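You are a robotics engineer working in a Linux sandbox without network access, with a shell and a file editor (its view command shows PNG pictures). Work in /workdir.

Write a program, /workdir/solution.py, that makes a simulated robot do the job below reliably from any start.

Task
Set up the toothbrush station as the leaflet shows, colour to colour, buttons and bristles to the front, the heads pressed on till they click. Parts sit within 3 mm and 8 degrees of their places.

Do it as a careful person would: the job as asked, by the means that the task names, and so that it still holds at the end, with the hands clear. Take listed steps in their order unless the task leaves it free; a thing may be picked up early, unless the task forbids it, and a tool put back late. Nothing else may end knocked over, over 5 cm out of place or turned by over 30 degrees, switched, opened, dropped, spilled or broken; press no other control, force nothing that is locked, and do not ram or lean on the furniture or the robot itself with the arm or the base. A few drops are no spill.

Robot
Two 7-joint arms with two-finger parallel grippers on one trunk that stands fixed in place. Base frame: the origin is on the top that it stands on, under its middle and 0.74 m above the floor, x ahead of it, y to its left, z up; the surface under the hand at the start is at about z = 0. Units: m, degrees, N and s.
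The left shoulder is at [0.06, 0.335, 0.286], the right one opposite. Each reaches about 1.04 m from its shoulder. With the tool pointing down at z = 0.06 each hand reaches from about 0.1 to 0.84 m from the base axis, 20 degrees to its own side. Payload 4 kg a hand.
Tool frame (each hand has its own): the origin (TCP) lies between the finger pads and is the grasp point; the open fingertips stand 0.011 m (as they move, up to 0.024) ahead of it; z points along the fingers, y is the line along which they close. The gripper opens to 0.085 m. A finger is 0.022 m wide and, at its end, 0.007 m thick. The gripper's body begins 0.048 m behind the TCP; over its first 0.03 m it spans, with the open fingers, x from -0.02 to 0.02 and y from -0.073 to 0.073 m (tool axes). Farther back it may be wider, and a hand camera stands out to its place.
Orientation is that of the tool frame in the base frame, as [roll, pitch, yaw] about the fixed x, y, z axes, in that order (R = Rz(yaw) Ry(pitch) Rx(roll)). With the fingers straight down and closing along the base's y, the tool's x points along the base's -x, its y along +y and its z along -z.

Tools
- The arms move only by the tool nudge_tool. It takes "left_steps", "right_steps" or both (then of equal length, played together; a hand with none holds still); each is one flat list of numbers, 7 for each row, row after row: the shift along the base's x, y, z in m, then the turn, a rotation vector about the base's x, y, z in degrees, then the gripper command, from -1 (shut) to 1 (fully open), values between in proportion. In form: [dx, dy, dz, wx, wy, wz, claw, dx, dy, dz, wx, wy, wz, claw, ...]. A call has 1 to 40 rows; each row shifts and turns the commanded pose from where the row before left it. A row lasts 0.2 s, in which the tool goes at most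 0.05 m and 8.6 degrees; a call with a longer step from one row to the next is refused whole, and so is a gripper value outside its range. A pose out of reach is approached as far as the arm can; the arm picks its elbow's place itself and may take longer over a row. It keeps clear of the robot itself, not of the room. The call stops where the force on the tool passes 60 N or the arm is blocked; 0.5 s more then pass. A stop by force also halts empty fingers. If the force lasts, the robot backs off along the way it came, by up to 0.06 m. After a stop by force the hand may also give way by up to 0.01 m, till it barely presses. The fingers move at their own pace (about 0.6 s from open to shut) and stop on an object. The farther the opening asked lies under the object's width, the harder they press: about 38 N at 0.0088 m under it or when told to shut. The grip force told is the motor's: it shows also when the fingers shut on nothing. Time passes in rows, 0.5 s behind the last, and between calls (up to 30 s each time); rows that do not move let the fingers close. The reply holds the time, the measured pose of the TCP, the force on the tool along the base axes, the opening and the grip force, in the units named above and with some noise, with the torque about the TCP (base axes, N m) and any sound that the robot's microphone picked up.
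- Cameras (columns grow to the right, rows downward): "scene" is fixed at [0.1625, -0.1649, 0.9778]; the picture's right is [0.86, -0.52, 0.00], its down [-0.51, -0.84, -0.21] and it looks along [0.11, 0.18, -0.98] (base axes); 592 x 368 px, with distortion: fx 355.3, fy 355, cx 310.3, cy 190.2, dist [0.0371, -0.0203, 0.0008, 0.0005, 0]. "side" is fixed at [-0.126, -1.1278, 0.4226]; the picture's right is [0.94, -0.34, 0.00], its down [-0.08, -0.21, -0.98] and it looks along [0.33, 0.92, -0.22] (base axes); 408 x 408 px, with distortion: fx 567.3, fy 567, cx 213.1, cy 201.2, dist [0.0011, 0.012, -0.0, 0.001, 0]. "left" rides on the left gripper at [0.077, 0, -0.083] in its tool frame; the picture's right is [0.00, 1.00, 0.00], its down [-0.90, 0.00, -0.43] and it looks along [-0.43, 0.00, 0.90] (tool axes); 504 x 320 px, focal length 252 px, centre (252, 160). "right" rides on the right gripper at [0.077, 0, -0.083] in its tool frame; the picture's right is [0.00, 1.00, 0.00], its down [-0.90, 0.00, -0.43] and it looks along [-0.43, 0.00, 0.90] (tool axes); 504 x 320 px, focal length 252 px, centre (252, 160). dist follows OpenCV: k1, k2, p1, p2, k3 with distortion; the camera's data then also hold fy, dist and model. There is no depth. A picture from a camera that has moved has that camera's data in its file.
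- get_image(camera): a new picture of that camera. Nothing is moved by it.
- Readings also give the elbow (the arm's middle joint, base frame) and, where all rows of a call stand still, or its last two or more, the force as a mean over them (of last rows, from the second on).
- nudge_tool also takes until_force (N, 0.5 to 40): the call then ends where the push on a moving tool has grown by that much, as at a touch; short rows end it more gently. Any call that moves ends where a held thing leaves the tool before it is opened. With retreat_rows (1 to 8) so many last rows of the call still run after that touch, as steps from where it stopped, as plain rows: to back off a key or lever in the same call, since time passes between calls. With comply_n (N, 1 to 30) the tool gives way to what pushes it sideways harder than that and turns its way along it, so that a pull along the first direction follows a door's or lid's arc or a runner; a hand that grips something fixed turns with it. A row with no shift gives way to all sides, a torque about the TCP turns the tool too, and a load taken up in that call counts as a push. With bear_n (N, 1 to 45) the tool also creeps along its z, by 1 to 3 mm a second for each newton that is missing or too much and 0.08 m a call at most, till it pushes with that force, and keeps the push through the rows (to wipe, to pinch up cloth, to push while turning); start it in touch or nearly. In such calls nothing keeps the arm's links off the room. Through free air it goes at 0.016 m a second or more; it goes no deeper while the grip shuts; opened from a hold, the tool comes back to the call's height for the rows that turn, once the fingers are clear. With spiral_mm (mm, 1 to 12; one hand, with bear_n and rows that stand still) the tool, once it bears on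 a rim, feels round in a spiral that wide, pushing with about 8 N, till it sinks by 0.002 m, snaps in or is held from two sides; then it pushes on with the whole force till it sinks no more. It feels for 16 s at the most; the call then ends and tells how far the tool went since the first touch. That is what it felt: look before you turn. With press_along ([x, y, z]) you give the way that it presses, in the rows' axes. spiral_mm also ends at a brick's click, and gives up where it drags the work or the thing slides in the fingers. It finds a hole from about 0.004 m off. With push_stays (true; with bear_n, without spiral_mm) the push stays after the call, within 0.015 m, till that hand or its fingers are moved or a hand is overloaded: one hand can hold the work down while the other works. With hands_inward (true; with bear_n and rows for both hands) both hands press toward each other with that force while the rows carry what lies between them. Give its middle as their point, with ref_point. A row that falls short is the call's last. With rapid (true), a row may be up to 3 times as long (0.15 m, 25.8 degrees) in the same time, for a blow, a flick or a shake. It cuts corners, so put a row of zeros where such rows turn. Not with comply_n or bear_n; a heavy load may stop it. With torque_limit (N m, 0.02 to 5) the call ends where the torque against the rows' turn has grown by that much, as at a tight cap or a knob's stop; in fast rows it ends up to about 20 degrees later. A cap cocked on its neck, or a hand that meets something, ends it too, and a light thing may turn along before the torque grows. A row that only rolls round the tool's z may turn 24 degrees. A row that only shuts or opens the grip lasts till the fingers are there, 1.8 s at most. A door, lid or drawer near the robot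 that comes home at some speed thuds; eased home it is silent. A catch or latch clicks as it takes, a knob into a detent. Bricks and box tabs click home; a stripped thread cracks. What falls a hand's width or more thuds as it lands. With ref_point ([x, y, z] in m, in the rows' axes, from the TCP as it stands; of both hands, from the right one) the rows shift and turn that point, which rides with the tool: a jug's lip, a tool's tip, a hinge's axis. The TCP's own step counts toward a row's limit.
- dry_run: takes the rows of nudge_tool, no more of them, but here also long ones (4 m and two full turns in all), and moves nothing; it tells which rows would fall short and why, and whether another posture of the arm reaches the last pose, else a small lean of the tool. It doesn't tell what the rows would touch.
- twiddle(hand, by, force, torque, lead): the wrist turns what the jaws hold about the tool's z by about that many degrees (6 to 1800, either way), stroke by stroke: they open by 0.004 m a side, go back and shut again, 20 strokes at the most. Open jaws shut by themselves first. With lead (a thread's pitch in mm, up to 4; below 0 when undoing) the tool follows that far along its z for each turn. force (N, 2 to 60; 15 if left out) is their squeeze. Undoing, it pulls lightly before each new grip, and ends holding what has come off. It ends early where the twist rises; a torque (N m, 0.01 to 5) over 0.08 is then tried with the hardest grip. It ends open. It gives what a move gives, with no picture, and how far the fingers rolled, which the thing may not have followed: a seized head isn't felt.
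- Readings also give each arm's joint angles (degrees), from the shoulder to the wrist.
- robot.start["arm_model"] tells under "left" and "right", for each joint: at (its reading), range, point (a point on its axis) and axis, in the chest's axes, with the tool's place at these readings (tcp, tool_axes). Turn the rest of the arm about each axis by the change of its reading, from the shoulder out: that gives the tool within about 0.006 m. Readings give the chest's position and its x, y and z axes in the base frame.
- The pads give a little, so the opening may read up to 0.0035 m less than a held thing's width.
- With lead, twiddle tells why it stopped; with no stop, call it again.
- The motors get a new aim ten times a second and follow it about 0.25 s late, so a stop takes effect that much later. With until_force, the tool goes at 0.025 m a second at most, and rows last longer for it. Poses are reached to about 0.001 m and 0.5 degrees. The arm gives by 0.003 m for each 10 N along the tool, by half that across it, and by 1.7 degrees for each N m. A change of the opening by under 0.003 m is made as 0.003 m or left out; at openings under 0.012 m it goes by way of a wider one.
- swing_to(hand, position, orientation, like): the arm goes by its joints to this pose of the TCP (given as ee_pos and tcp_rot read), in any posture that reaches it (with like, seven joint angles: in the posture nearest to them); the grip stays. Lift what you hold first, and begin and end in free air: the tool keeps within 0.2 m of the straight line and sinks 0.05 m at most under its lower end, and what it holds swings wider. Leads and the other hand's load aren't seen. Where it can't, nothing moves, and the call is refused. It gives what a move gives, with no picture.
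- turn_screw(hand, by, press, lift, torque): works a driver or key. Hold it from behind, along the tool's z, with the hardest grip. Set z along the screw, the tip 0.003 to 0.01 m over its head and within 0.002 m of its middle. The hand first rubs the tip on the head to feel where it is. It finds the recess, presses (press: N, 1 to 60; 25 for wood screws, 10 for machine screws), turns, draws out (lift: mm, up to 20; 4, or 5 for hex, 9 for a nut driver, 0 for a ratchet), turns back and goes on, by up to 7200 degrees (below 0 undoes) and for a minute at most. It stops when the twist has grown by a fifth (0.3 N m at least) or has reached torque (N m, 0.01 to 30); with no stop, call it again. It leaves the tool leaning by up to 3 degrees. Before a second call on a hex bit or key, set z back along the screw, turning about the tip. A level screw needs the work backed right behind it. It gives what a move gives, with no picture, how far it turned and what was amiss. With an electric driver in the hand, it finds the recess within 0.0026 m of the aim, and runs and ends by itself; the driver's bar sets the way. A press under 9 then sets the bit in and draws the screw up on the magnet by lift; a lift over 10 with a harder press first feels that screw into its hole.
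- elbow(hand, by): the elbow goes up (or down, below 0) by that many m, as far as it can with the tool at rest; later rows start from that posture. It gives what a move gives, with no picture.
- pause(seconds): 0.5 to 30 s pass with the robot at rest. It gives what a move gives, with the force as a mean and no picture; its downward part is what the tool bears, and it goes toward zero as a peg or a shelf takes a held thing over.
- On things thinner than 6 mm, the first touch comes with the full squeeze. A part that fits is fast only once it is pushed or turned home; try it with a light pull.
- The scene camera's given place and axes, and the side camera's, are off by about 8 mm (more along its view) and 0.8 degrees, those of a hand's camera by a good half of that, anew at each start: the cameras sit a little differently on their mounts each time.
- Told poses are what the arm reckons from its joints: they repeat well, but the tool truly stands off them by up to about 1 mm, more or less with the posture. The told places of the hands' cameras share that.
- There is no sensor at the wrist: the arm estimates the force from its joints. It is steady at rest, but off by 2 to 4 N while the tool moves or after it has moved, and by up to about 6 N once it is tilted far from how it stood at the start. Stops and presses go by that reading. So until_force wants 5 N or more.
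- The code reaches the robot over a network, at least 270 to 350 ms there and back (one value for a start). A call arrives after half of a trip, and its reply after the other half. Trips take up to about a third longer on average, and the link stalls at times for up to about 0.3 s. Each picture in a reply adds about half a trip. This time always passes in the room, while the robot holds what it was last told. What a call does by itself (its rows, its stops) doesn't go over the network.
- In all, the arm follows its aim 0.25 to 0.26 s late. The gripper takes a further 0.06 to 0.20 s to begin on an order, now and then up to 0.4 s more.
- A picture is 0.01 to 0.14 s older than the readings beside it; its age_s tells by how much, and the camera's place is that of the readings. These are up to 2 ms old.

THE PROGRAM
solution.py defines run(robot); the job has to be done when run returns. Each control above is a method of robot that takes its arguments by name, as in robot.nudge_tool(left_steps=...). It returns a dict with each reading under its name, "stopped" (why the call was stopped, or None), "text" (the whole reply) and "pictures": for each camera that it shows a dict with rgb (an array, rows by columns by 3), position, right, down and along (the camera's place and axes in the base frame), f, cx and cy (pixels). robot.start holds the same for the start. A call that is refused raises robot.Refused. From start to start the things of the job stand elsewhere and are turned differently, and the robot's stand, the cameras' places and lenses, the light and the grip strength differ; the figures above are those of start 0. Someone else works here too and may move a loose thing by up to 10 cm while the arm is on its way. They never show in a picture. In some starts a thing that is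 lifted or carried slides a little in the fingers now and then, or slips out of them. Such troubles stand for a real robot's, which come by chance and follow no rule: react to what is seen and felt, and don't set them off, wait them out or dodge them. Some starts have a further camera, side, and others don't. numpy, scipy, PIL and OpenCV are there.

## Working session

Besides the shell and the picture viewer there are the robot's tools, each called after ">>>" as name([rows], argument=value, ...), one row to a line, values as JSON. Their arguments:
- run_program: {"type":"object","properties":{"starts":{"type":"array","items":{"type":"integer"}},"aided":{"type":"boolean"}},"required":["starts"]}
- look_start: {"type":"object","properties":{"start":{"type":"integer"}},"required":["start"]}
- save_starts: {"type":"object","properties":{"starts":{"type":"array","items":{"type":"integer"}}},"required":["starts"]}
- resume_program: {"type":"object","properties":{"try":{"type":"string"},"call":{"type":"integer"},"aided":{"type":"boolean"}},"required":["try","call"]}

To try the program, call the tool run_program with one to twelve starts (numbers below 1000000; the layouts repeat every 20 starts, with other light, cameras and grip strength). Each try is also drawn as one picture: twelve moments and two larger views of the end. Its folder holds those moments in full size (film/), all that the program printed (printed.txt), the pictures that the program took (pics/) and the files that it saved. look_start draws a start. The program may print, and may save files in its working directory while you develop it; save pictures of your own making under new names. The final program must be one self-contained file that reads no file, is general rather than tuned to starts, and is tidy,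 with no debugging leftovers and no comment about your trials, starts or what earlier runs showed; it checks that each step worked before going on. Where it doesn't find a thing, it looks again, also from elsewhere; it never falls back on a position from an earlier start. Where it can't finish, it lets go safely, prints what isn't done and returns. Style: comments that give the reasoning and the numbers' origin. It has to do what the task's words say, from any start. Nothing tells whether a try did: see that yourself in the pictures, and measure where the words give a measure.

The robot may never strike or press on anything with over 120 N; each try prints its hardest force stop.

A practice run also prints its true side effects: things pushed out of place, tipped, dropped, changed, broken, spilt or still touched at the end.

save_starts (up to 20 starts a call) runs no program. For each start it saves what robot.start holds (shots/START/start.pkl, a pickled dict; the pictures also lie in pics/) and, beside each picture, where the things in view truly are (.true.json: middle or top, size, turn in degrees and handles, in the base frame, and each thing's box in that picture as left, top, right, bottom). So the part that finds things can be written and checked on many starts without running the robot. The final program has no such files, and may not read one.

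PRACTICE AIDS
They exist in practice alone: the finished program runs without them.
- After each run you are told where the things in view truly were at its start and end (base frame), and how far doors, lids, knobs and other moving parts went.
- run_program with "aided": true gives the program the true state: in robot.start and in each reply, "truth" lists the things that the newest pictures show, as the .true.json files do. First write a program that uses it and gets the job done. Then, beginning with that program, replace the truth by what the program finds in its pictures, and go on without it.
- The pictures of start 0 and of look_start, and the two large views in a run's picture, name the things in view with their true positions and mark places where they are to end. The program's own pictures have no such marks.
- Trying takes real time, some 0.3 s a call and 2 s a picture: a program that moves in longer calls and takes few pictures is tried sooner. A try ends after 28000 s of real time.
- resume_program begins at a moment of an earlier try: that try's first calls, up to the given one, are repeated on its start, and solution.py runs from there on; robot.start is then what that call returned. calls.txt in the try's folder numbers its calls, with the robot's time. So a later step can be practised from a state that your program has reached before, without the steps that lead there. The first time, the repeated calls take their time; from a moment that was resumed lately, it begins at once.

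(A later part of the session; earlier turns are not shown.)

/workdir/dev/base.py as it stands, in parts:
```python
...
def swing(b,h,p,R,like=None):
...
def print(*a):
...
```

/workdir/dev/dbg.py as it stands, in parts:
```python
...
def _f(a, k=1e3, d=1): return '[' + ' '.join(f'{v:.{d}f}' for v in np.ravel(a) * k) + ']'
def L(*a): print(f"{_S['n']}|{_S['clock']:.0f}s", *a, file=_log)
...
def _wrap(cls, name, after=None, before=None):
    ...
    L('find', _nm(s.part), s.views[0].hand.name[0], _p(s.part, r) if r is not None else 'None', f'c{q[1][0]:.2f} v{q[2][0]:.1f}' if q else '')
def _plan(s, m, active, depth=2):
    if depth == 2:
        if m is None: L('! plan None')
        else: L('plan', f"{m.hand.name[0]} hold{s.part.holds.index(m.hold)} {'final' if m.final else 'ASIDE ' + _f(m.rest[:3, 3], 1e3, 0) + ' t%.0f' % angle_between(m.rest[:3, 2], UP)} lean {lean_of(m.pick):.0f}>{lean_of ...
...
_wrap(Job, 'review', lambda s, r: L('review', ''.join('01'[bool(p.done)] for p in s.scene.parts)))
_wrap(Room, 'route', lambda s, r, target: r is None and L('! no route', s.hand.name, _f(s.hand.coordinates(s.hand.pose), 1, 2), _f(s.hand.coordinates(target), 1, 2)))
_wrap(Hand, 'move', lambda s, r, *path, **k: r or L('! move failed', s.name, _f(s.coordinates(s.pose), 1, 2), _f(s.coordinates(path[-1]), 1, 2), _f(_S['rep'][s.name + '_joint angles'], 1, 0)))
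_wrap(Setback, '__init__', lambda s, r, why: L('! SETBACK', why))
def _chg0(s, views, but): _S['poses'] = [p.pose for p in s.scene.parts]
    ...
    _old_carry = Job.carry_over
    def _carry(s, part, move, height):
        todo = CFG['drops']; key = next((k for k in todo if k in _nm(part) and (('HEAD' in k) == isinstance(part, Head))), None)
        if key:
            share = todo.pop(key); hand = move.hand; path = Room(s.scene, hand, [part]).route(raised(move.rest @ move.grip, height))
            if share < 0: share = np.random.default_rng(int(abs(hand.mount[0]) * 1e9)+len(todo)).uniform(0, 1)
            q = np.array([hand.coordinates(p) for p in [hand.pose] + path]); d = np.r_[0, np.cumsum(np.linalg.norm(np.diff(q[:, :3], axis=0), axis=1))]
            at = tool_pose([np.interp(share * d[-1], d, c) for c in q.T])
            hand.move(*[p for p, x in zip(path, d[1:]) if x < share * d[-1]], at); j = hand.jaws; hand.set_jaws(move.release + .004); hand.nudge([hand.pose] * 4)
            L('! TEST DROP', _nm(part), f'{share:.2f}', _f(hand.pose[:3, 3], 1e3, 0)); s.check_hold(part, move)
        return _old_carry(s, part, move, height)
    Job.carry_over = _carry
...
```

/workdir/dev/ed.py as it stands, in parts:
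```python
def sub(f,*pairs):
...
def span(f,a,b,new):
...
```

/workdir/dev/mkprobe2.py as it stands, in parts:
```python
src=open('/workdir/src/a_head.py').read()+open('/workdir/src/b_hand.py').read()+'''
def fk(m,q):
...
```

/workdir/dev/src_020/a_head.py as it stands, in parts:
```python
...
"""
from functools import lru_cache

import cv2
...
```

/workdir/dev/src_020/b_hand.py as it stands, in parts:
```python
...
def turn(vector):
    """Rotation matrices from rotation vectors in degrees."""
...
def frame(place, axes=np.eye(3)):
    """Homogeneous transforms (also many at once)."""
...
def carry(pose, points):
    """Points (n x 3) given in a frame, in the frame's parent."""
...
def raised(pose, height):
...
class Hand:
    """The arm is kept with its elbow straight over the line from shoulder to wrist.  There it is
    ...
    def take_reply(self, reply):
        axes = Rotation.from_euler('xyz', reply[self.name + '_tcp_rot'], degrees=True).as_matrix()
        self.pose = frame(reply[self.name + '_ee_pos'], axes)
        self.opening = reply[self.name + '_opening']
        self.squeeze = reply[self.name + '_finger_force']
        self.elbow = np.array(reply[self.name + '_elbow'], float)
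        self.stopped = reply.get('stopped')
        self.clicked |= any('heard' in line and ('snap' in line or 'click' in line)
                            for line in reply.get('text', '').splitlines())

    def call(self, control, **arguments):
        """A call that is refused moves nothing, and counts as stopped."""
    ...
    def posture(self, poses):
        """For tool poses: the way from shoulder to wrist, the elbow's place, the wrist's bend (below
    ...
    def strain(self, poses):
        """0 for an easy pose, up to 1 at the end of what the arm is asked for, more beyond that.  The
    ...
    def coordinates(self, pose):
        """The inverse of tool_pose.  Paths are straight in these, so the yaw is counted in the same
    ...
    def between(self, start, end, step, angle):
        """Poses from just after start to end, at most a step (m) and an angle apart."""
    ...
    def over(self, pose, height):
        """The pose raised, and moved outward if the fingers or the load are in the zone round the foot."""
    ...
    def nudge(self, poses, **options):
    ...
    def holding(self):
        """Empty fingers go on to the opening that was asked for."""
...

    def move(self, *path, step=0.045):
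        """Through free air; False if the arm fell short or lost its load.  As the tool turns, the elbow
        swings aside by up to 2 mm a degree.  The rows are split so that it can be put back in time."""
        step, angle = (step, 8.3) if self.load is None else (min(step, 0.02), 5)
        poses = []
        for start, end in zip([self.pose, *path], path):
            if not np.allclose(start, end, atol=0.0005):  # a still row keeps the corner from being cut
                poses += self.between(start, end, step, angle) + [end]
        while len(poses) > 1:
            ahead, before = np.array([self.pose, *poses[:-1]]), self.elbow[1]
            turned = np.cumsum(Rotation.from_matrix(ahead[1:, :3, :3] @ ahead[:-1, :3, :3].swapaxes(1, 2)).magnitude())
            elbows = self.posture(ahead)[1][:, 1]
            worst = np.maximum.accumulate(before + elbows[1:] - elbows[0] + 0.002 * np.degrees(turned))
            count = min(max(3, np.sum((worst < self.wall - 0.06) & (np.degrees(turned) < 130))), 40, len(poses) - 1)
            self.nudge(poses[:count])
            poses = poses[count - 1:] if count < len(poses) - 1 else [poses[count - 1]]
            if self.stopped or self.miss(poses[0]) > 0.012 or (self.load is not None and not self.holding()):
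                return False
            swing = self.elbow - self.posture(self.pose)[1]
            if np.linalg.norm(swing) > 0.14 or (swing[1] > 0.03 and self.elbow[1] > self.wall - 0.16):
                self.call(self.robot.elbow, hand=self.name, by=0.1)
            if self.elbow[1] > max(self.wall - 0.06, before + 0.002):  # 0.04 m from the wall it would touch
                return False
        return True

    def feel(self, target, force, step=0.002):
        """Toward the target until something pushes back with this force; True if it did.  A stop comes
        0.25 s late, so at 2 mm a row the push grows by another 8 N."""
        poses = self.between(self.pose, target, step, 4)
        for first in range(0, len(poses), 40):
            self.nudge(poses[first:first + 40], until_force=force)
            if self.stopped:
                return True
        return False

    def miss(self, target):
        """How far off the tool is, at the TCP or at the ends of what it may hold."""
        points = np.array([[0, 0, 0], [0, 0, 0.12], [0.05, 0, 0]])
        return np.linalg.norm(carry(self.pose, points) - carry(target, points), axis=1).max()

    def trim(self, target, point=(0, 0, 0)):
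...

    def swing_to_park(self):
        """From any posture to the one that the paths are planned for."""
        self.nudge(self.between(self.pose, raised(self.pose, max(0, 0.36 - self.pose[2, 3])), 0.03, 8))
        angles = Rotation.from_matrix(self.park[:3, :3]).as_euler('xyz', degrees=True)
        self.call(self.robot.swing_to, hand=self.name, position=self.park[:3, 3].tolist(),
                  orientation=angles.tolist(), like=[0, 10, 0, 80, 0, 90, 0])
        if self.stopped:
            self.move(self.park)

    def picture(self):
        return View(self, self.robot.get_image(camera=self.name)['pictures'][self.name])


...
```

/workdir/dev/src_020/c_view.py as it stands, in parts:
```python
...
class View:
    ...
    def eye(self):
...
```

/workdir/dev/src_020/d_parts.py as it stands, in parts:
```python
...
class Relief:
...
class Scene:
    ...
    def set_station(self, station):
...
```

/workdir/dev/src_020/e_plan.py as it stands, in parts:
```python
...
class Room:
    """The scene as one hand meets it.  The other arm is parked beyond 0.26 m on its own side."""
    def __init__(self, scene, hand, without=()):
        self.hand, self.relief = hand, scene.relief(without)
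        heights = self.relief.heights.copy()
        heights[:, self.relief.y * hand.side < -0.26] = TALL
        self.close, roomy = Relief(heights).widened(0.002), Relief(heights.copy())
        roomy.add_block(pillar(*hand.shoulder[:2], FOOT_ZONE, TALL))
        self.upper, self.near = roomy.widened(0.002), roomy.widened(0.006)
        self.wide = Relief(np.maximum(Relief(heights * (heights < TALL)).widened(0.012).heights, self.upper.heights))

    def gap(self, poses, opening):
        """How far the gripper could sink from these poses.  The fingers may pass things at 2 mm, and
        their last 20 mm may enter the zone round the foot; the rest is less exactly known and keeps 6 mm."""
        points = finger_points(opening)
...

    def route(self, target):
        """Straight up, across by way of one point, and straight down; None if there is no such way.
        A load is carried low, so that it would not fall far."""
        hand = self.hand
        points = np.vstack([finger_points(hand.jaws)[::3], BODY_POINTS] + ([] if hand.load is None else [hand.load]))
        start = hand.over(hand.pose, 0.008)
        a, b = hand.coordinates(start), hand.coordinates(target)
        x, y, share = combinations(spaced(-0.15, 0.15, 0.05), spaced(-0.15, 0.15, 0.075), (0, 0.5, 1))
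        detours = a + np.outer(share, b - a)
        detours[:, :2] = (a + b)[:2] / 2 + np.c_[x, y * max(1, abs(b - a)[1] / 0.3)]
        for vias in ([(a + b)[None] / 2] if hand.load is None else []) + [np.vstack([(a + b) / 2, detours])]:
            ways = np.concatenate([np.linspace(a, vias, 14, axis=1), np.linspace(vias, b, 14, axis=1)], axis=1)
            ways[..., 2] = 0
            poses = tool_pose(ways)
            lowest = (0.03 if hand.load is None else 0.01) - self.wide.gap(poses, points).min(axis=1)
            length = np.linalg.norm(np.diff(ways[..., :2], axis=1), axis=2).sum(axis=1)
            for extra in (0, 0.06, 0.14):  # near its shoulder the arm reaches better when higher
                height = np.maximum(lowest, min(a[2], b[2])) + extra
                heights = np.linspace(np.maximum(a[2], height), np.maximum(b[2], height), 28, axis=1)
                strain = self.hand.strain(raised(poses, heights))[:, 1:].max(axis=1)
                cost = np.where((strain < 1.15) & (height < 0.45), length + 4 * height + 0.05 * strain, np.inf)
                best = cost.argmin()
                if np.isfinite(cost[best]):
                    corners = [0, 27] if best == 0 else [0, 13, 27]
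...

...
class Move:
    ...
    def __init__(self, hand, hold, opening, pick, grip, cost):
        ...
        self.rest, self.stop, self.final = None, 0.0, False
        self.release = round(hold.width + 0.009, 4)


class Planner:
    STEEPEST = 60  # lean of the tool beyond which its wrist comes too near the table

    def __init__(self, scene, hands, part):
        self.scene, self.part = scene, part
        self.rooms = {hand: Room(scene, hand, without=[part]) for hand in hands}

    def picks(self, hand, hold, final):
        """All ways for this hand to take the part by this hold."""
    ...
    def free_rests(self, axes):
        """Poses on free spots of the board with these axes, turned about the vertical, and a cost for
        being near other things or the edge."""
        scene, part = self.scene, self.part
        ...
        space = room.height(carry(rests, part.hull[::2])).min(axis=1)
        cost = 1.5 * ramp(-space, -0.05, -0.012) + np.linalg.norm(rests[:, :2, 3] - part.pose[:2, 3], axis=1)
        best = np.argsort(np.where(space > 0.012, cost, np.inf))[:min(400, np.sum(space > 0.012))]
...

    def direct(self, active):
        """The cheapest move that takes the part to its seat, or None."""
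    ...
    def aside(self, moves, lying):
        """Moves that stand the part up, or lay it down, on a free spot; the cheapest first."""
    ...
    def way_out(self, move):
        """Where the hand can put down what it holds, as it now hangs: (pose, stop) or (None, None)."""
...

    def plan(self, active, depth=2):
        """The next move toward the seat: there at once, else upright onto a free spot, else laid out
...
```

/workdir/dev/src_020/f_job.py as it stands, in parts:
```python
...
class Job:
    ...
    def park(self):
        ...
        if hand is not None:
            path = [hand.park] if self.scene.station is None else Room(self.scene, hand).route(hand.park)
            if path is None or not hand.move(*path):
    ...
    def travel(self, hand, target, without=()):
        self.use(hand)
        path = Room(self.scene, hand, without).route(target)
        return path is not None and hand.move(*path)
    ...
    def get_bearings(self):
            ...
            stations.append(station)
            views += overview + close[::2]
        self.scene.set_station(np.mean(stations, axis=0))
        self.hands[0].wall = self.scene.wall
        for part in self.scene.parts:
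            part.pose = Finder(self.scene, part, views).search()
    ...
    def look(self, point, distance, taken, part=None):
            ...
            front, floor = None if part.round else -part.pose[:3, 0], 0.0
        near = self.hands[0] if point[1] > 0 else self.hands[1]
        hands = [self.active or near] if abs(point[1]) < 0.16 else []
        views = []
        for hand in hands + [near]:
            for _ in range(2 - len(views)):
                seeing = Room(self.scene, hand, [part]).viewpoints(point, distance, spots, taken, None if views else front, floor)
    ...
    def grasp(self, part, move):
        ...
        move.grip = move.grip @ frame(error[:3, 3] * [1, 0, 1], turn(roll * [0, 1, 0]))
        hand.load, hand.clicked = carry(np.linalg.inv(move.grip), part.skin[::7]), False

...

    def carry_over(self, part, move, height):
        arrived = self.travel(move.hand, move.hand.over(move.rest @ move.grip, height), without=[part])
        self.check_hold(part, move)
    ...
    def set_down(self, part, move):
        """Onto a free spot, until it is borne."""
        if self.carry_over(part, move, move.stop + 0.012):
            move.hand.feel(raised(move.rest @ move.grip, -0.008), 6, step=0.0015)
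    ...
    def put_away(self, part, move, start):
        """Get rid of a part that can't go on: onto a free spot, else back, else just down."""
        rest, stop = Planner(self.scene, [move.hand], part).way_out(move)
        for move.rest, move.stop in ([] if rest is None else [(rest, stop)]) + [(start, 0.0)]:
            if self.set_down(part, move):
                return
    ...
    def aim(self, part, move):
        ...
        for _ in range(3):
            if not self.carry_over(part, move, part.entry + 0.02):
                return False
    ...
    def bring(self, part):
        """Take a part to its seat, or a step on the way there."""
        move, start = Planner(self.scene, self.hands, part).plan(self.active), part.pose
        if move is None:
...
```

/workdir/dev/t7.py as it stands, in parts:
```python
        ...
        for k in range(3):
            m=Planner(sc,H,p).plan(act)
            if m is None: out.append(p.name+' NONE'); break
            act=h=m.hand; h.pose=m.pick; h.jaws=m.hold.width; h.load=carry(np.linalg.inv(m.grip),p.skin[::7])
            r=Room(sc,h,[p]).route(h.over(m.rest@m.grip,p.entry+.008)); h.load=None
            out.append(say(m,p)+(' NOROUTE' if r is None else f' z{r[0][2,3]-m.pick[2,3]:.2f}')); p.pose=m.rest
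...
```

```bash
cd /workdir && python3 - <<'E'
exec(open('dev/ed.py').read())
sub('a_head.py',"from functools import lru_cache\n","from copy import copy\nfrom functools import lru_cache\n")
sub('b_hand.py',
"""        self.elbow = np.array(reply[self.name + '_elbow'], float)
""","""        self.elbow = np.array(reply[self.name + '_elbow'], float)
        self.joints = np.array(reply[self.name + '_joint angles'], float)
""")
span('b_hand.py',"    def move(self, *path","    def feel(", '''    def move(self, *path, step=0.045):
        """Through free air; False if the arm fell short or lost its load.  As the tool turns, the elbow
        swings aside by up to 2 mm a degree.  The rows are split so that it can be put back in time."""
        step, angle = (step, 8.3) if self.load is None else (min(step, 0.02), 5)
        poses, limit = [], self.wall - 0.07  # 0.04 m from the wall the elbow would touch it
        for start, end in zip([self.pose, *path], path):
            if not np.allclose(start, end, atol=0.0005):  # a still row keeps the corner from being cut
                poses += self.between(start, end, step, angle) + [end]
        while len(poses) > 1:
            ahead, before = np.array([self.pose, *poses[:-1]]), self.elbow[1]
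            turned = np.cumsum(Rotation.from_matrix(ahead[1:, :3, :3] @ ahead[:-1, :3, :3].swapaxes(1, 2)).magnitude())
            elbows = self.posture(ahead)[1][:, 1]
            worst = np.maximum.accumulate(before + elbows[1:] - elbows[0] + 0.002 * np.degrees(turned))
            count = np.clip(np.sum((worst < limit) & (np.degrees(turned) < 130)), 1, 40)
            self.nudge(poses[:count])
            reached, poses = poses[count - 1], poses[count:]
            if self.stopped or self.miss(reached) > 0.012 or (self.load is not None and not self.holding()):
                return False
            if np.linalg.norm(self.elbow - self.posture(self.pose)[1]) > 0.14:
                self.call(self.robot.elbow, hand=self.name, by=0.1)
            if self.elbow[1] > max(limit - 0.05, self.posture(self.pose)[1][1] + 0.01):
                self.tuck_elbow()
            if self.elbow[1] > max(limit, before + 0.002):
                return False
        return True

    def tuck_elbow(self):
        """Swing the elbow 60 mm away from the wall.  The tool strays by 5 mm at most on the way."""
        model = {key: np.array(values) for key, values in self.robot.start['arm_model'][self.name].items()}

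        def places(joints):
            """Three points of the tool and the elbow's y, which is given less weight."""
            links = [np.eye(4)]
            for point, axis, angle in zip(model['point'], model['axis'], joints - model['at']):
                links.append(links[-1] @ frame(point, turn(axis * angle)) @ frame(-point))
            return np.r_[carry(links[7], model['tcp'] + 0.1 * np.eye(3)).ravel(), 0.2 * carry(links[3], model['point'])[3, 1]]

        wanted = places(self.joints) - np.r_[np.zeros(9), 0.2 * 0.06]
        self.swing(self.pose, least_squares(lambda joints: places(joints) - wanted, self.joints, x_scale=10).x)

''')
span('b_hand.py',"    def swing_to_park","    def picture", '''    def swing(self, pose, joints):
        angles = Rotation.from_matrix(pose[:3, :3]).as_euler('xyz', degrees=True)
        self.call(self.robot.swing_to, hand=self.name, position=pose[:3, 3].tolist(),
                  orientation=angles.tolist(), like=[float(angle) for angle in joints])

    def swing_to_park(self):
        """From any posture to the one that the paths are planned for."""
        self.move(raised(self.pose, max(0, self.park[2, 3] - self.pose[2, 3])), step=0.03)
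        self.swing(self.park, [0, 10, 0, 80, 0, 90, 0])
        if self.stopped:
            self.move(self.park)

''')
sub('e_plan.py',
"""heights, self.upper.heights))

""","""heights, self.upper.heights))
        lost = any(part.pose is None for part in scene.parts if part not in without)
        self.crossing = Relief(np.maximum(self.wide.heights, 0.085 * lost))  # a lost timer may stand anywhere

""",
'''    def route(self, target):
        """Straight up, across by way of one point, and straight down; None if there is no such way.
        A load is carried low, so that it would not fall far."""
        hand = self.hand
''','''    def route(self, hand, target):
        """Straight up, across by way of one point, and straight down; None if there is no such way.
        A load is carried low, so that it would not fall far."""
''',
"0.01) - self.wide.gap(poses, points).min(axis=1)","0.01) - self.crossing.gap(poses, points).min(axis=1)",
"strain = self.hand.strain(raised(poses, heights))","strain = hand.strain(raised(poses, heights))",
"+ np.linalg.norm(rests[:, :2, 3] - part.pose[:2, 3], axis=1)","+ 2.5 * np.linalg.norm(rests[:, :2, 3] - part.pose[:2, 3], axis=1)",
'''and a cost for
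        being near other things or the edge."""''','''and a cost for
        being far away, or near other things or the edge."""''')
span('e_plan.py',"    def plan(self",None,'''    def plan(self, active, depth=3):
        """The next move toward the seat: there at once, else upright onto a free spot, else laid out
        where it can be taken better.  The latter two only if there is a way on from there: a direct one
        or, at full depth, one by way of standing up."""
        move, part = self.direct(active), self.part
        if move or depth == 0:
            return move
        moves = [move for hand in self.rooms for hold in part.holds for move in self.picks(hand, hold, False)]
        start = part.pose
        for lying, onward_depth in ((False, 0), (True, 0), (True, 1))[:depth]:
            tried = []
            for _, move, rest, stop in self.aside(moves, lying) if moves else []:
                if len(tried) < 10 and all(np.sum((rest - other) ** 2 * [1, 1, 1, 200]) > 1 for other in tried):
                    tried.append(rest)
                    part.pose = rest
                    onward = self.plan(move.hand, onward_depth)
                    part.pose = start
                    if onward:
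                        move.rest, move.stop = rest, stop
                        return move
        return None

    def next_move(self, active):
        """A planned move for which the loaded hand also has a route; None if there is none."""
        for _ in range(5):
            move = self.plan(active)
            if move is None:
                break
            loaded = copy(move.hand)
            loaded.pose, loaded.jaws, loaded.load = move.pick, move.hold.width, move.load(self.part)
            if self.rooms[move.hand].route(loaded, loaded.over(move.rest @ move.grip, move.hover(self.part))):
                return move
            self.part.bad_picks += [move.pick] * 2
        return None
''')
sub('e_plan.py',"""        self.release = round(hold.width + 0.009, 4)
""","""        self.release = round(hold.width + 0.009, 4)

    def load(self, part):
        return carry(np.linalg.inv(self.grip), part.skin[::7])

    def hover(self, part):
        \"\"\"How far over its rest the part is brought before it is lowered.\"\"\"
        return part.entry + 0.02 if self.final else self.stop + 0.012
""")
sub('f_job.py',
"Room(self.scene, hand).route(hand.park)","Room(self.scene, hand).route(hand, hand.park)",
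"Room(self.scene, hand, without).route(target)","Room(self.scene, hand, without).route(hand, target)",
"""            views += overview + close[::2]
        self.scene.set_station(np.mean(stations, axis=0))
        self.hands[0].wall = self.scene.wall
""","""            views += overview + close[::2]
            self.scene.set_station(np.mean(stations, axis=0))
            self.hands[0].wall = self.scene.wall
""",
"""        near = self.hands[0] if point[1] > 0 else self.hands[1]
        hands = [self.active or near] if abs(point[1]) < 0.16 else []
        views = []
        for hand in hands + [near]:
""","""        first = self.active if self.active and abs(point[1]) < 0.16 else self.hands[int(point[1] < 0)]
        views = []
        for hand in sorted(self.hands, key=lambda hand: hand is not first):
""",
"hand.load, hand.clicked = carry(np.linalg.inv(move.grip), part.skin[::7]), False","hand.load, hand.clicked = move.load(part), False",
"""    def carry_over(self, part, move, height):
        arrived = self.travel(move.hand, move.hand.over(move.rest @ move.grip, height), without=[part])""",
"""    def carry_over(self, part, move):
        arrived = self.travel(move.hand, move.hand.over(move.rest @ move.grip, move.hover(part)), without=[part])""",
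"self.carry_over(part, move, move.stop + 0.012)","self.carry_over(part, move)",
"self.carry_over(part, move, part.entry + 0.02)","self.carry_over(part, move)",
"""        rest, stop = Planner(self.scene, [move.hand], part).way_out(move)
""","""        rest, stop = Planner(self.scene, [move.hand], part).way_out(move)
        move.final = False
""",
"Planner(self.scene, self.hands, part).plan(self.active), part.pose","Planner(self.scene, self.hands, part).next_move(self.active), part.pose")
E
python3 - <<'E'
import pickle
s=pickle.load(open('/workdir/shots/8/start.pkl','rb')); print(s['arm_model']['left']); print(s['arm_model'].keys())
E
sed -n 1,60p runs/020_start10/printed.txt
```

```text
{'at': [32.7, 25.27, 61.34, 82.82, -22.11, 84.8, -151.76], 'range': [[-175.0, 175.0], [-126.0, 126.0], [-175.0, 175.0], [2.0, 145.0], [-175.0, 175.0], [-117.0, 117.0], [-175.0, 175.0]], 'point': [[0.06, 0.33, -0.1283], [0.0629, 0.3345, 0.0], [0.1419, 0.2914, 0.1903], [0.2201, 0.2375, 0.3781], [0.4056, 0.3304, 0.357], [0.4986, 0.3802, 0.3474], [0.4988, 0.3801, 0.18]], 'axis': [[0.0, 0.0, -1.0], [0.5403, 0.8415, 0.0], [0.3592, -0.2307, 0.9043], [-0.4086, 0.8323, 0.3746], [0.8774, 0.4712, -0.0901], [-0.4732, 0.881, -0.0003], [0.0007, 0.0001, -1.0]], 'slides': [False, False, False, False, False, False, False], 'tcp': [0.4989, 0.3801, 0.0379], 'tool_axes': [[-1.0, 0.0001, -0.0007], [0.0001, 1.0, 0.0001], [0.0007, 0.0001, -1.0]]}
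dict_keys(['left', 'right'])
park         [-7. -1. -1. 98. -0. 83.  6.] elbow [0.05  0.334 0.706] swing [-0.    -0.    -0.001] dt 8.6 
--- 0.26 0.21 0.25
there        [  9.  -6. -20. 123.  -2.  63.   3.] elbow [0.014 0.343 0.704] swing [-0.01  -0.015 -0.001] dt 2.2 
roll8 90     [ 17.  -6. -12. 123.  -1.  63.  91.] elbow [0.018 0.349 0.704] swing [-0.006 -0.009 -0.001] dt 3.3 
elbow        [ 17.  -6. -12. 123.  -1.  63.  91.] elbow [0.018 0.349 0.704] swing [-0.006 -0.009 -0.001] dt 1.1 
elbow        [ 17.  -6. -12. 123.  -1.  63.  91.] elbow [0.018 0.349 0.704] swing [-0.006 -0.009 -0.001] dt 1.1 
['left_elbow: [0.0181, 0.3488, 0.704]', 'right_elbow: [0.301, -0.2921, 0.6291]']
roll8 -90    [  9.  -6. -19. 123.  -2.  62.   3.] elbow [0.012 0.344 0.704] swing [-0.01  -0.015 -0.001] dt 3.3 
elbow        [  9.  -6. -19. 123.  -2.  62.   3.] elbow [0.012 0.344 0.704] swing [-0.01  -0.015 -0.001] dt 1.1 
elbow        [  9.  -6. -19. 123.  -2.  62.   3.] elbow [0.012 0.344 0.704] swing [-0.01  -0.015 -0.001] dt 1.2 
roll22 90    [ 69.  -9.  33. 125.   6.  63.  81.] elbow [0.043 0.392 0.702] swing [ 0.022  0.032 -0.003] dt 2.3 
roll22 -90   [  8.  -7. -21. 124.  -2.  62.   3.] elbow [0.01  0.342 0.703] swing [-0.011 -0.018 -0.001] dt 2.2 
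swing        [-34. -11. -54. 123. -10.  64.  15.] elbow [-0.015  0.288  0.698] swing [-0.036 -0.072 -0.006] dt 3.0 
   wanted [-37. -12. -56. 123. -11.  64.  17.] mid dev 0.004 miss 0.0005
swing        [-54. -20. -63. 123. -19.  67.  30.] elbow [-0.034  0.216  0.68 ] swing [-0.055 -0.144 -0.024] dt 2.0 
   wanted [-53. -19. -63. 123. -18.  67.  29.] mid dev 0.002 miss 0.0003
down         [-62. -26. -63. 123. -24.  71.  40.] elbow [-0.038  0.168  0.662] swing [-0.059 -0.192 -0.042] dt 1.5 
elbow        [-38. -12. -56. 123. -11.  64.  17.] elbow [-0.018  0.28   0.696] swing [-0.039 -0.08  -0.008] dt 2.0 
--- 0.33 0.33 0.3
there        [-42.  -4. -39. 111.  -3.  72.  34.] elbow [0.03  0.312 0.705] swing [-0.    -0.024 -0.001] dt 2.4 
roll8 90     [-33.  -4. -30. 111.  -2.  72. 123.] elbow [0.031 0.318 0.705] swing [ 0.    -0.018 -0.001] dt 4.0 
elbow        [-33.  -4. -30. 111.  -2.  72. 123.] elbow [0.03  0.318 0.705] swing [-0.001 -0.018 -0.001] dt 1.2 
elbow        [-33.  -4. -30. 111.  -2.  72. 123.] elbow [0.03  0.318 0.705] swing [-0.001 -0.018 -0.001] dt 1.2 
['left_elbow: [0.03, 0.318, 0.705]', 'right_elbow: [0.3011, -0.2919, 0.6291]']
roll8 -90    [-43.  -4. -40. 111.  -2.  72.  34.] elbow [0.031 0.312 0.705] swing [ 0.001 -0.024 -0.001] dt 3.3 
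elbow        [-43.  -4. -40. 111.  -2.  72.  35.] elbow [0.031 0.312 0.705] swing [ 0.    -0.024 -0.001] dt 1.2 
elbow        [-43.  -4. -40. 111.  -2.  72.  35.] elbow [0.031 0.312 0.705] swing [ 0.    -0.024 -0.001] dt 1.2 
roll22 90    [ 11.  -4.  10. 112.   1.  72. 119.] elbow [0.031 0.341 0.705] swing [-0.001  0.005 -0.001] dt 2.4 
roll22 -90   [-14.  -4. -13. 111.  -0.  73.  31.] elbow [0.032 0.329 0.706] swing [-0.    -0.007 -0.   ] dt 2.5 
swing        [-54.  -4. -49. 110.  -3.  73.  36.] elbow [0.032 0.305 0.705] swing [-0.    -0.031 -0.001] dt 2.7 
   wanted [-58.  -5. -53. 110.  -4.  73.  36.] mid dev 0.002 miss 0.0003
swing        [-81. -10. -68. 110.  -9.  74.  46.] elbow [0.039 0.254 0.699] swing [ 0.007 -0.082 -0.007] dt 2.3 
   wanted [-86. -12. -70. 110. -12.  75.  49.] mid dev 0.005 miss 0.0007
down         [-93. -18. -70. 110. -17.  77.  57.] elbow [0.057 0.194 0.684] swing [ 0.025 -0.142 -0.022] dt 1.6 
elbow        [-82. -10. -69. 110. -10.  74.  46.] elbow [0.039 0.253 0.699] swing [ 0.008 -0.083 -0.007] dt 1.6 
--- 0.2 0.15 0.25
there        [-54. -41. -58. 123. -34.  83.  38.] elbow [-0.109  0.108  0.601] swing [-0.142 -0.263 -0.104] dt 2.2 
roll8 90     [-28. -17. -61. 123. -16.  66.  95.] elbow [-0.055  0.278  0.687] swing [-0.088 -0.092 -0.018] dt 3.4 
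elbow        [  3.  -8. -42. 123.  -6.  63.  78.] elbow [-0.002  0.341  0.702] swing [-0.035 -0.029 -0.002] dt 2.2 
elbow        [  3.  -8. -42. 123.  -6.  63.  78.] elbow [-0.003  0.341  0.702] swing [-0.036 -0.03  -0.003] dt 1.2 
['left_elbow: [-0.0029, 0.3409, 0.7019]', 'right_elbow: [0.3011, -0.2919, 0.6291]']
roll8 -90    [-12. -10. -53. 123. -10.  64.  -6.] elbow [-0.021  0.32   0.699] swing [-0.054 -0.05  -0.006] dt 3.3 
elbow        [ 28.  -7. -20. 124.  -3.  63. -17.] elbow [0.018 0.359 0.704] swing [-0.015 -0.011 -0.001] dt 2.5 
elbow        [ 28.  -7. -21. 124.  -3.  63. -17.] elbow [0.018 0.359 0.704] swing [-0.015 -0.011 -0.001] dt 1.1 
roll22 90    [ 90.  -9.  34. 125.   6.  63.  61.] elbow [0.067 0.395 0.702] swing [ 0.034  0.025 -0.003] dt 2.3 
roll22 -90   [ 30.  -7. -18. 124.  -3.  63. -17.] elbow [0.019 0.36  0.704] swing [-0.013 -0.011 -0.001] dt 2.3 
swing        [-12. -10. -52. 123. -10.  64.  -6.] elbow [-0.021  0.322  0.699] swing [-0.053 -0.049 -0.006] dt 2.9 
   wanted [-15. -11. -54. 123. -10.  64.  -4.] mid dev 0.004 miss 0.0006
swing        [-32. -19. -62. 123. -18.  68.   9.] elbow [-0.064  0.262  0.682] swing [-0.096 -0.109 -0.022] dt 1.9 
   wanted [-34. -20. -62. 123. -19.  68.  11.] mid dev 0.003 miss 0.0003
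down         [-40. -25. -63. 123. -24.  71.  18.] elbow [-0.085  0.219  0.665] swing [-0.117 -0.152 -0.04 ] dt 1.5 
elbow        [ -8. -10. -49. 123.  -9.  64.  -7.] elbow [-0.016  0.327  0.7  ] swing [-0.048 -0.044 -0.005] dt 2.3 
```

```bash
cd /workdir && python3 - <<'E'
exec(open('dev/ed.py').read())
sub('b_hand.py',
"poses, limit = [], self.wall - 0.07","poses, limit = [self.pose], self.wall - 0.07",
"""        while len(poses) > 1:
            ahead, before = np.array([self.pose, *poses[:-1]]), self.elbow[1]""",
"""        while len(poses) > 2:
            ahead, before = np.array(poses[:-1]), self.elbow[1]""",
""" 1, 40)
            self.nudge(poses[:count])
            reached, poses = poses[count - 1], poses[count:]
            if self.stopped or self.miss(reached) > 0.012""",""" 1, 39)
            self.nudge(poses[:count + 1])  # the first row makes up for what the last call missed
            poses = poses[count:]
            if self.stopped or self.miss(poses[0]) > 0.012""")
sub('/workdir/dev/dbg.py',
"if depth == 2:","if depth == 3:","def _plan(s, m, active, depth=2):","def _plan(s, m, active, depth=3):",
"lambda s, r, target: r is None and L('! no route', s.hand.name, _f(s.hand.coordinates(s.hand.pose), 1, 2)","lambda s, r, hand, target: r is None and L('! no route', s.hand.name, _f(s.hand.coordinates(hand.pose), 1, 2)",
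"def _carry(s, part, move, height):","def _carry(s, part, move):",
".route(raised(move.rest @ move.grip, height))",".route(hand, raised(move.rest @ move.grip, move.hover(part)))",
"return _old_carry(s, part, move, height)","return _old_carry(s, part, move)",
"_wrap(Setback,","_wrap(Hand, 'tuck_elbow', lambda s, r: L('! tuck', f'{_S[\"e0\"] - s.wall:.3f} > {s.elbow[1] - s.wall:.3f}', s.stopped or ''), lambda s: _S.update(e0=s.elbow[1]))\n_wrap(Setback,")
for f in ('t7','t22','t31'):
    s=open(f'dev/{f}.py').read().replace('.route(h.over','.route(h,h.over').replace('.plan(act)','.next_move(act)')
    s=s.replace("act=h=m.hand;","act=h=m.hand; p.bad_picks=[];")
    open(f'dev/{f}.py','w').write(s)
E
dev/mk.sh "dict(keep=1,limit=1800)" && (OMP_NUM_THREADS=1 python3 dev/t7.py 0 1 2 3 4 5 6 7 8 9 > /tmp/a0 & OMP_NUM_THREADS=1 python3 dev/t7.py 10 11 12 13 14 15 16 17 18 19 > /tmp/a1; wait); cat /tmp/a0 /tmp/a1 | sed -E 's/ c[0-9.]+//g; s/ z0\.[0-9]+//g' | cut -c1-260
```

```text
0 8s l0 0/180>0/180 c-0.0 | l0 0/180>0/180 c-0.0 | l0 0/180>0/180 c-0.0 | l0 0/0>0/0 c-0.0 | l0 0/15>0/15 c-0.0 | r0 5/180>5/180 | r0 0/180>0/180 c-0.0 | r0 0/180>0/180 c-0.0 | r0 0/180>0/180 c-0.0 | r0 20/150>20/105
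1 6s l0 0/180>0/180 c-0.0 | l0 0/180>0/180 | l0 0/180>0/180 | r0 0/195>0/195 | r0 0/135>0/135 c-0.0 | l0 30/165>30/165 | r0 0/180>0/180 | r0 0/180>0/180 c-0.0 | r0 0/180>0/180 c-0.0 | r0 20/165>20/105
2 6s l0 0/180>0/180 c-0.0 | l0 0/180>0/180 | l0 0/180>0/180 | r0 0/330>0/330 | r0 5/165>5/165 | l0 30/165>30/165 | r0 0/180>0/180 | r0 0/180>0/180 c-0.0 | r0 0/180>0/180 c-0.0 | r0 40/360>50/315
3 6s l0 0/180>0/180 c-0.0 | l0 5/180>5/180 | l0 0/180>0/180 | l0 30/150>30/150 | r0 0/210>0/210 | l0 40/210>40/210 | r0 5/180>5/180 | r0 0/180>0/180 c-0.0 | r0 0/180>0/180 c-0.0 | r0 25/210>25/135
4 9s l0 0/180>0/180 c-0.0 | l0 0/180>0/180 | l0 0/180>0/180 | l0 30/210>30/210 | r0 0/165>0/165 | r0 0/210>0/210 c-0.0 | r0 0/180>0/180 c-0.0 | r0 0/180>0/180 c-0.0 | r0 0/180>0/180 c-0.0 | r0 20/135>20/105
5 7s l0 0/180>0/180 c-0.0 | l0 0/180>0/180 c-0.0 | l0 0/180>0/180 c-0.0 | r0 5/180>5/180 | r0 25/195>25/195 | r0 0/135>0/135 c-0.0 | r0 0/180>0/180 c-0.0 | r0 0/180>0/180 c-0.0 | r0 0/180>0/180 c-0.0 | r0 25/165>25/135
6 7s l0 0/180>0/180 c-0.0 | l0 0/180>0/180 c-0.0 | l0 0/180>0/180 c-0.0 | l0 0/0>0/0 c-0.0 | r0 0/150>0/150 | l0 30/150>30/180 | r0 0/180>0/180 | r0 0/180>0/180 c-0.0 | r0 0/180>0/180 c-0.0 | r1* 29/177>29/117 | r0 38/125>55/120
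7 11s l0 0/180>0/180 c-0.0 | l0 0/180>0/180 | l0 0/180>0/180 c-0.0 | r0 0/135>0/135 | l0* 15/369>60/75 | l0 0/60>0/60 c-0.0 | l0 5/150>5/150 | r0 0/180>0/180 | r0 0/180>0/180 c-0.0 | r0 0/180>0/180 c-0.0 | r0* 25/177>25/117 | r0 38/125>55/120
8 9s l0 0/180>0/180 c-0.0 | l0 0/180>0/180 | l0 0/180>0/180 c-0.0 | r0 0/135>0/135 | r0 0/135>0/135 c-0.0 | l0 30/165>30/165 | r0 0/180>0/180 | r0 0/180>0/180 c-0.0 | r0 0/180>0/180 c-0.0 | l1* 16/181>16/241 | l0 52/233>40/180
9 9s l0 0/180>0/180 c-0.0 | l0 0/180>0/180 c-0.0 | l0 0/180>0/180 c-0.0 | l0 20/165>20/165 | l0 0/15>0/15 c-0.0 | r0 0/135>0/135 | r0 0/180>0/180 c-0.0 | r0 0/180>0/180 c-0.0 | r0 0/180>0/180 c-0.0 | r0 20/285>20/105
10 5s l0 0/180>0/180 c-0.0 | l0 0/180>0/180 | l0 0/180>0/180 | l0 35/180>35/180 | l0 47/99>45/45 | l0 30/180>30/180 | r0 0/180>0/180 | r0 0/180>0/180 c-0.0 | r0 0/180>0/180 c-0.0 | r0 38/265>55/135
11 8s l0 0/180>0/180 c-0.0 | l0 0/180>0/180 | l0 0/180>0/180 | r0 0/150>0/150 | l0 0/15>0/15 | l0 35/165>35/165 | r0 0/180>0/180 | r0 0/180>0/180 c-0.0 | r0 0/180>0/180 c-0.0 | r1* 15/180>15/150 | r0 33/154>60/135
12 10s l0 0/180>0/180 c-0.0 | l0 0/180>0/180 | l0 0/180>0/180 c-0.0 | l0 0/15>0/15 | r0 0/135>0/135 | r0 0/135>0/135 c-0.0 | r0 0/180>0/180 c-0.0 | r0 0/180>0/180 c-0.0 | r0 0/180>0/180 c-0.0 | r0 20/150>20/105
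13 9s l0 0/180>0/180 c-0.0 | l0 0/180>0/180 c-0.0 | l0 0/180>0/180 c-0.0 | l0 5/150>5/150 | l0 0/210>0/210 | l0 5/180>5/180 | r0 0/180>0/180 | r0 0/180>0/180 c-0.0 | r0 0/180>0/180 c-0.0 | r0 20/270>20/105
14 7s l0 0/180>0/180 c-0.0 | l0 0/180>0/180 | l0 0/180>0/180 c-0.0 | l0 15/165>15/165 | l0 0/180>0/180 c-0.0 | l0 5/75>5/75 | r0 0/180>0/180 | r0 0/180>0/180 c-0.0 | r0 0/180>0/180 c-0.0 | r0 25/195>25/135
15 8s l0 0/180>0/180 c-0.0 | l0 0/180>0/180 | l0 0/180>0/180 c-0.0 | l0 25/165>25/180 | l0 20/165>20/165 | l0 25/180>25/180 | r0 0/180>0/180 | r0 0/180>0/180 c-0.0 | r0 0/180>0/180 c-0.0 | r0 20/120>20/105
16 8s l0 0/180>0/180 c-0.0 | l0 0/180>0/180 | l0 0/180>0/180 | l0 20/120>20/120 | l0 20/195>20/195 | l0 15/165>15/165 | r0 0/180>0/180 | r0 0/180>0/180 c-0.0 | r0 0/180>0/180 c-0.0 | r0 10/165>10/225
17 7s l0 0/180>0/180 c-0.0 | l0 0/180>0/180 | l0 0/180>0/180 c-0.0 | r0 5/165>5/165 | l0 30/225>30/225 | l0 20/165>20/165 | r0 0/180>0/180 | r0 0/180>0/180 c-0.0 | r0 0/180>0/180 c-0.0 | r1* 15/180>15/120 | r0 38/125>55/120
18 9s l0 0/180>0/180 c-0.0 | l0 0/180>0/180 c-0.0 | l0 0/180>0/180 c-0.0 | l0 0/15>0/15 c-0.0 | r0 0/135>0/135 | l0 0/180>0/180 | r0 0/180>0/180 | r0 0/180>0/180 c-0.0 | r0 0/180>0/180 c-0.0 | r0 20/150>20/105
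19 10s l0 0/180>0/180 c-0.0 | l0 0/180>0/180 | l0 0/180>0/180 c-0.0 | l0* 16/97>16/187 | l0 35/186>55/30 | r0 0/165>0/165 | l0 15/195>15/195 | r0 0/180>0/180 | r0 0/180>0/180 c-0.0 | r0 0/180>0/180 c-0.0 | r0 20/180>20/105
```

```bash
cd /workdir && cat > dev/t32.py <<'E'
exec(open('/workdir/dev/t7.py').read().split("if __name__")[0])
h=Hand(Rb,'left')
for q in ([9,-6,-20,123,-2,63,3],[-14,-4,-13,111,0,73,31],[-35,23,-81,118,17,70,26],[69,-9,33,125,6,63,81],[-122,15,-134,130,11,64,-74]):
    h.joints=np.array(q,float); h.swing=lambda pose,j: print(q,j.round(0)); t=time.time(); h.tuck_elbow(); print(round(time.time()-t,2))
E
OMP_NUM_THREADS=1 python3 dev/t32.py
```

```text
[9, -6, -20, 123, -2, 63, 3] [-38. -11. -58. 122. -10.  64.  16.]
0.02
[-14, -4, -13, 111, 0, 73, 31] [-75.  -8. -64. 110.  -7.  74.  42.]
0.02
[-35, 23, -81, 118, 17, 70, 26] [-23.  12. -59. 118.   6.  67.  42.]
0.01
[69, -9, 33, 125, 6, 63, 81] [ -6.  -7. -32. 123.  -4.  63.  96.]
0.02
[-122, 15, -134, 130, 11, 64, -74] [-154.   12. -157.  131.    5.   63.  -62.]
0.01
```

```bash
cd /workdir && python3 - <<'E'
exec(open('dev/ed.py').read())
sub('b_hand.py',
'''"""Swing the elbow 60 mm away from the wall.  The tool strays by 5 mm at most on the way."""''',
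'''"""Swing the elbow up to 60 mm away from the wall.  If no joint turns by over 45 degrees, the tool
        strays by 5 mm at most on the way."""''',
"""        self.swing(self.pose, least_squares(lambda joints: places(joints) - wanted, self.joints, x_scale=10).x)
""","""        change = least_squares(lambda joints: places(joints) - wanted, self.joints, x_scale=10).x - self.joints
        self.swing(self.pose, self.joints + change / max(1, abs(change).max() / 45))
""")
E
dev/mk.sh "dict(keep=1,limit=2200)"
```

```text
(no output)
```

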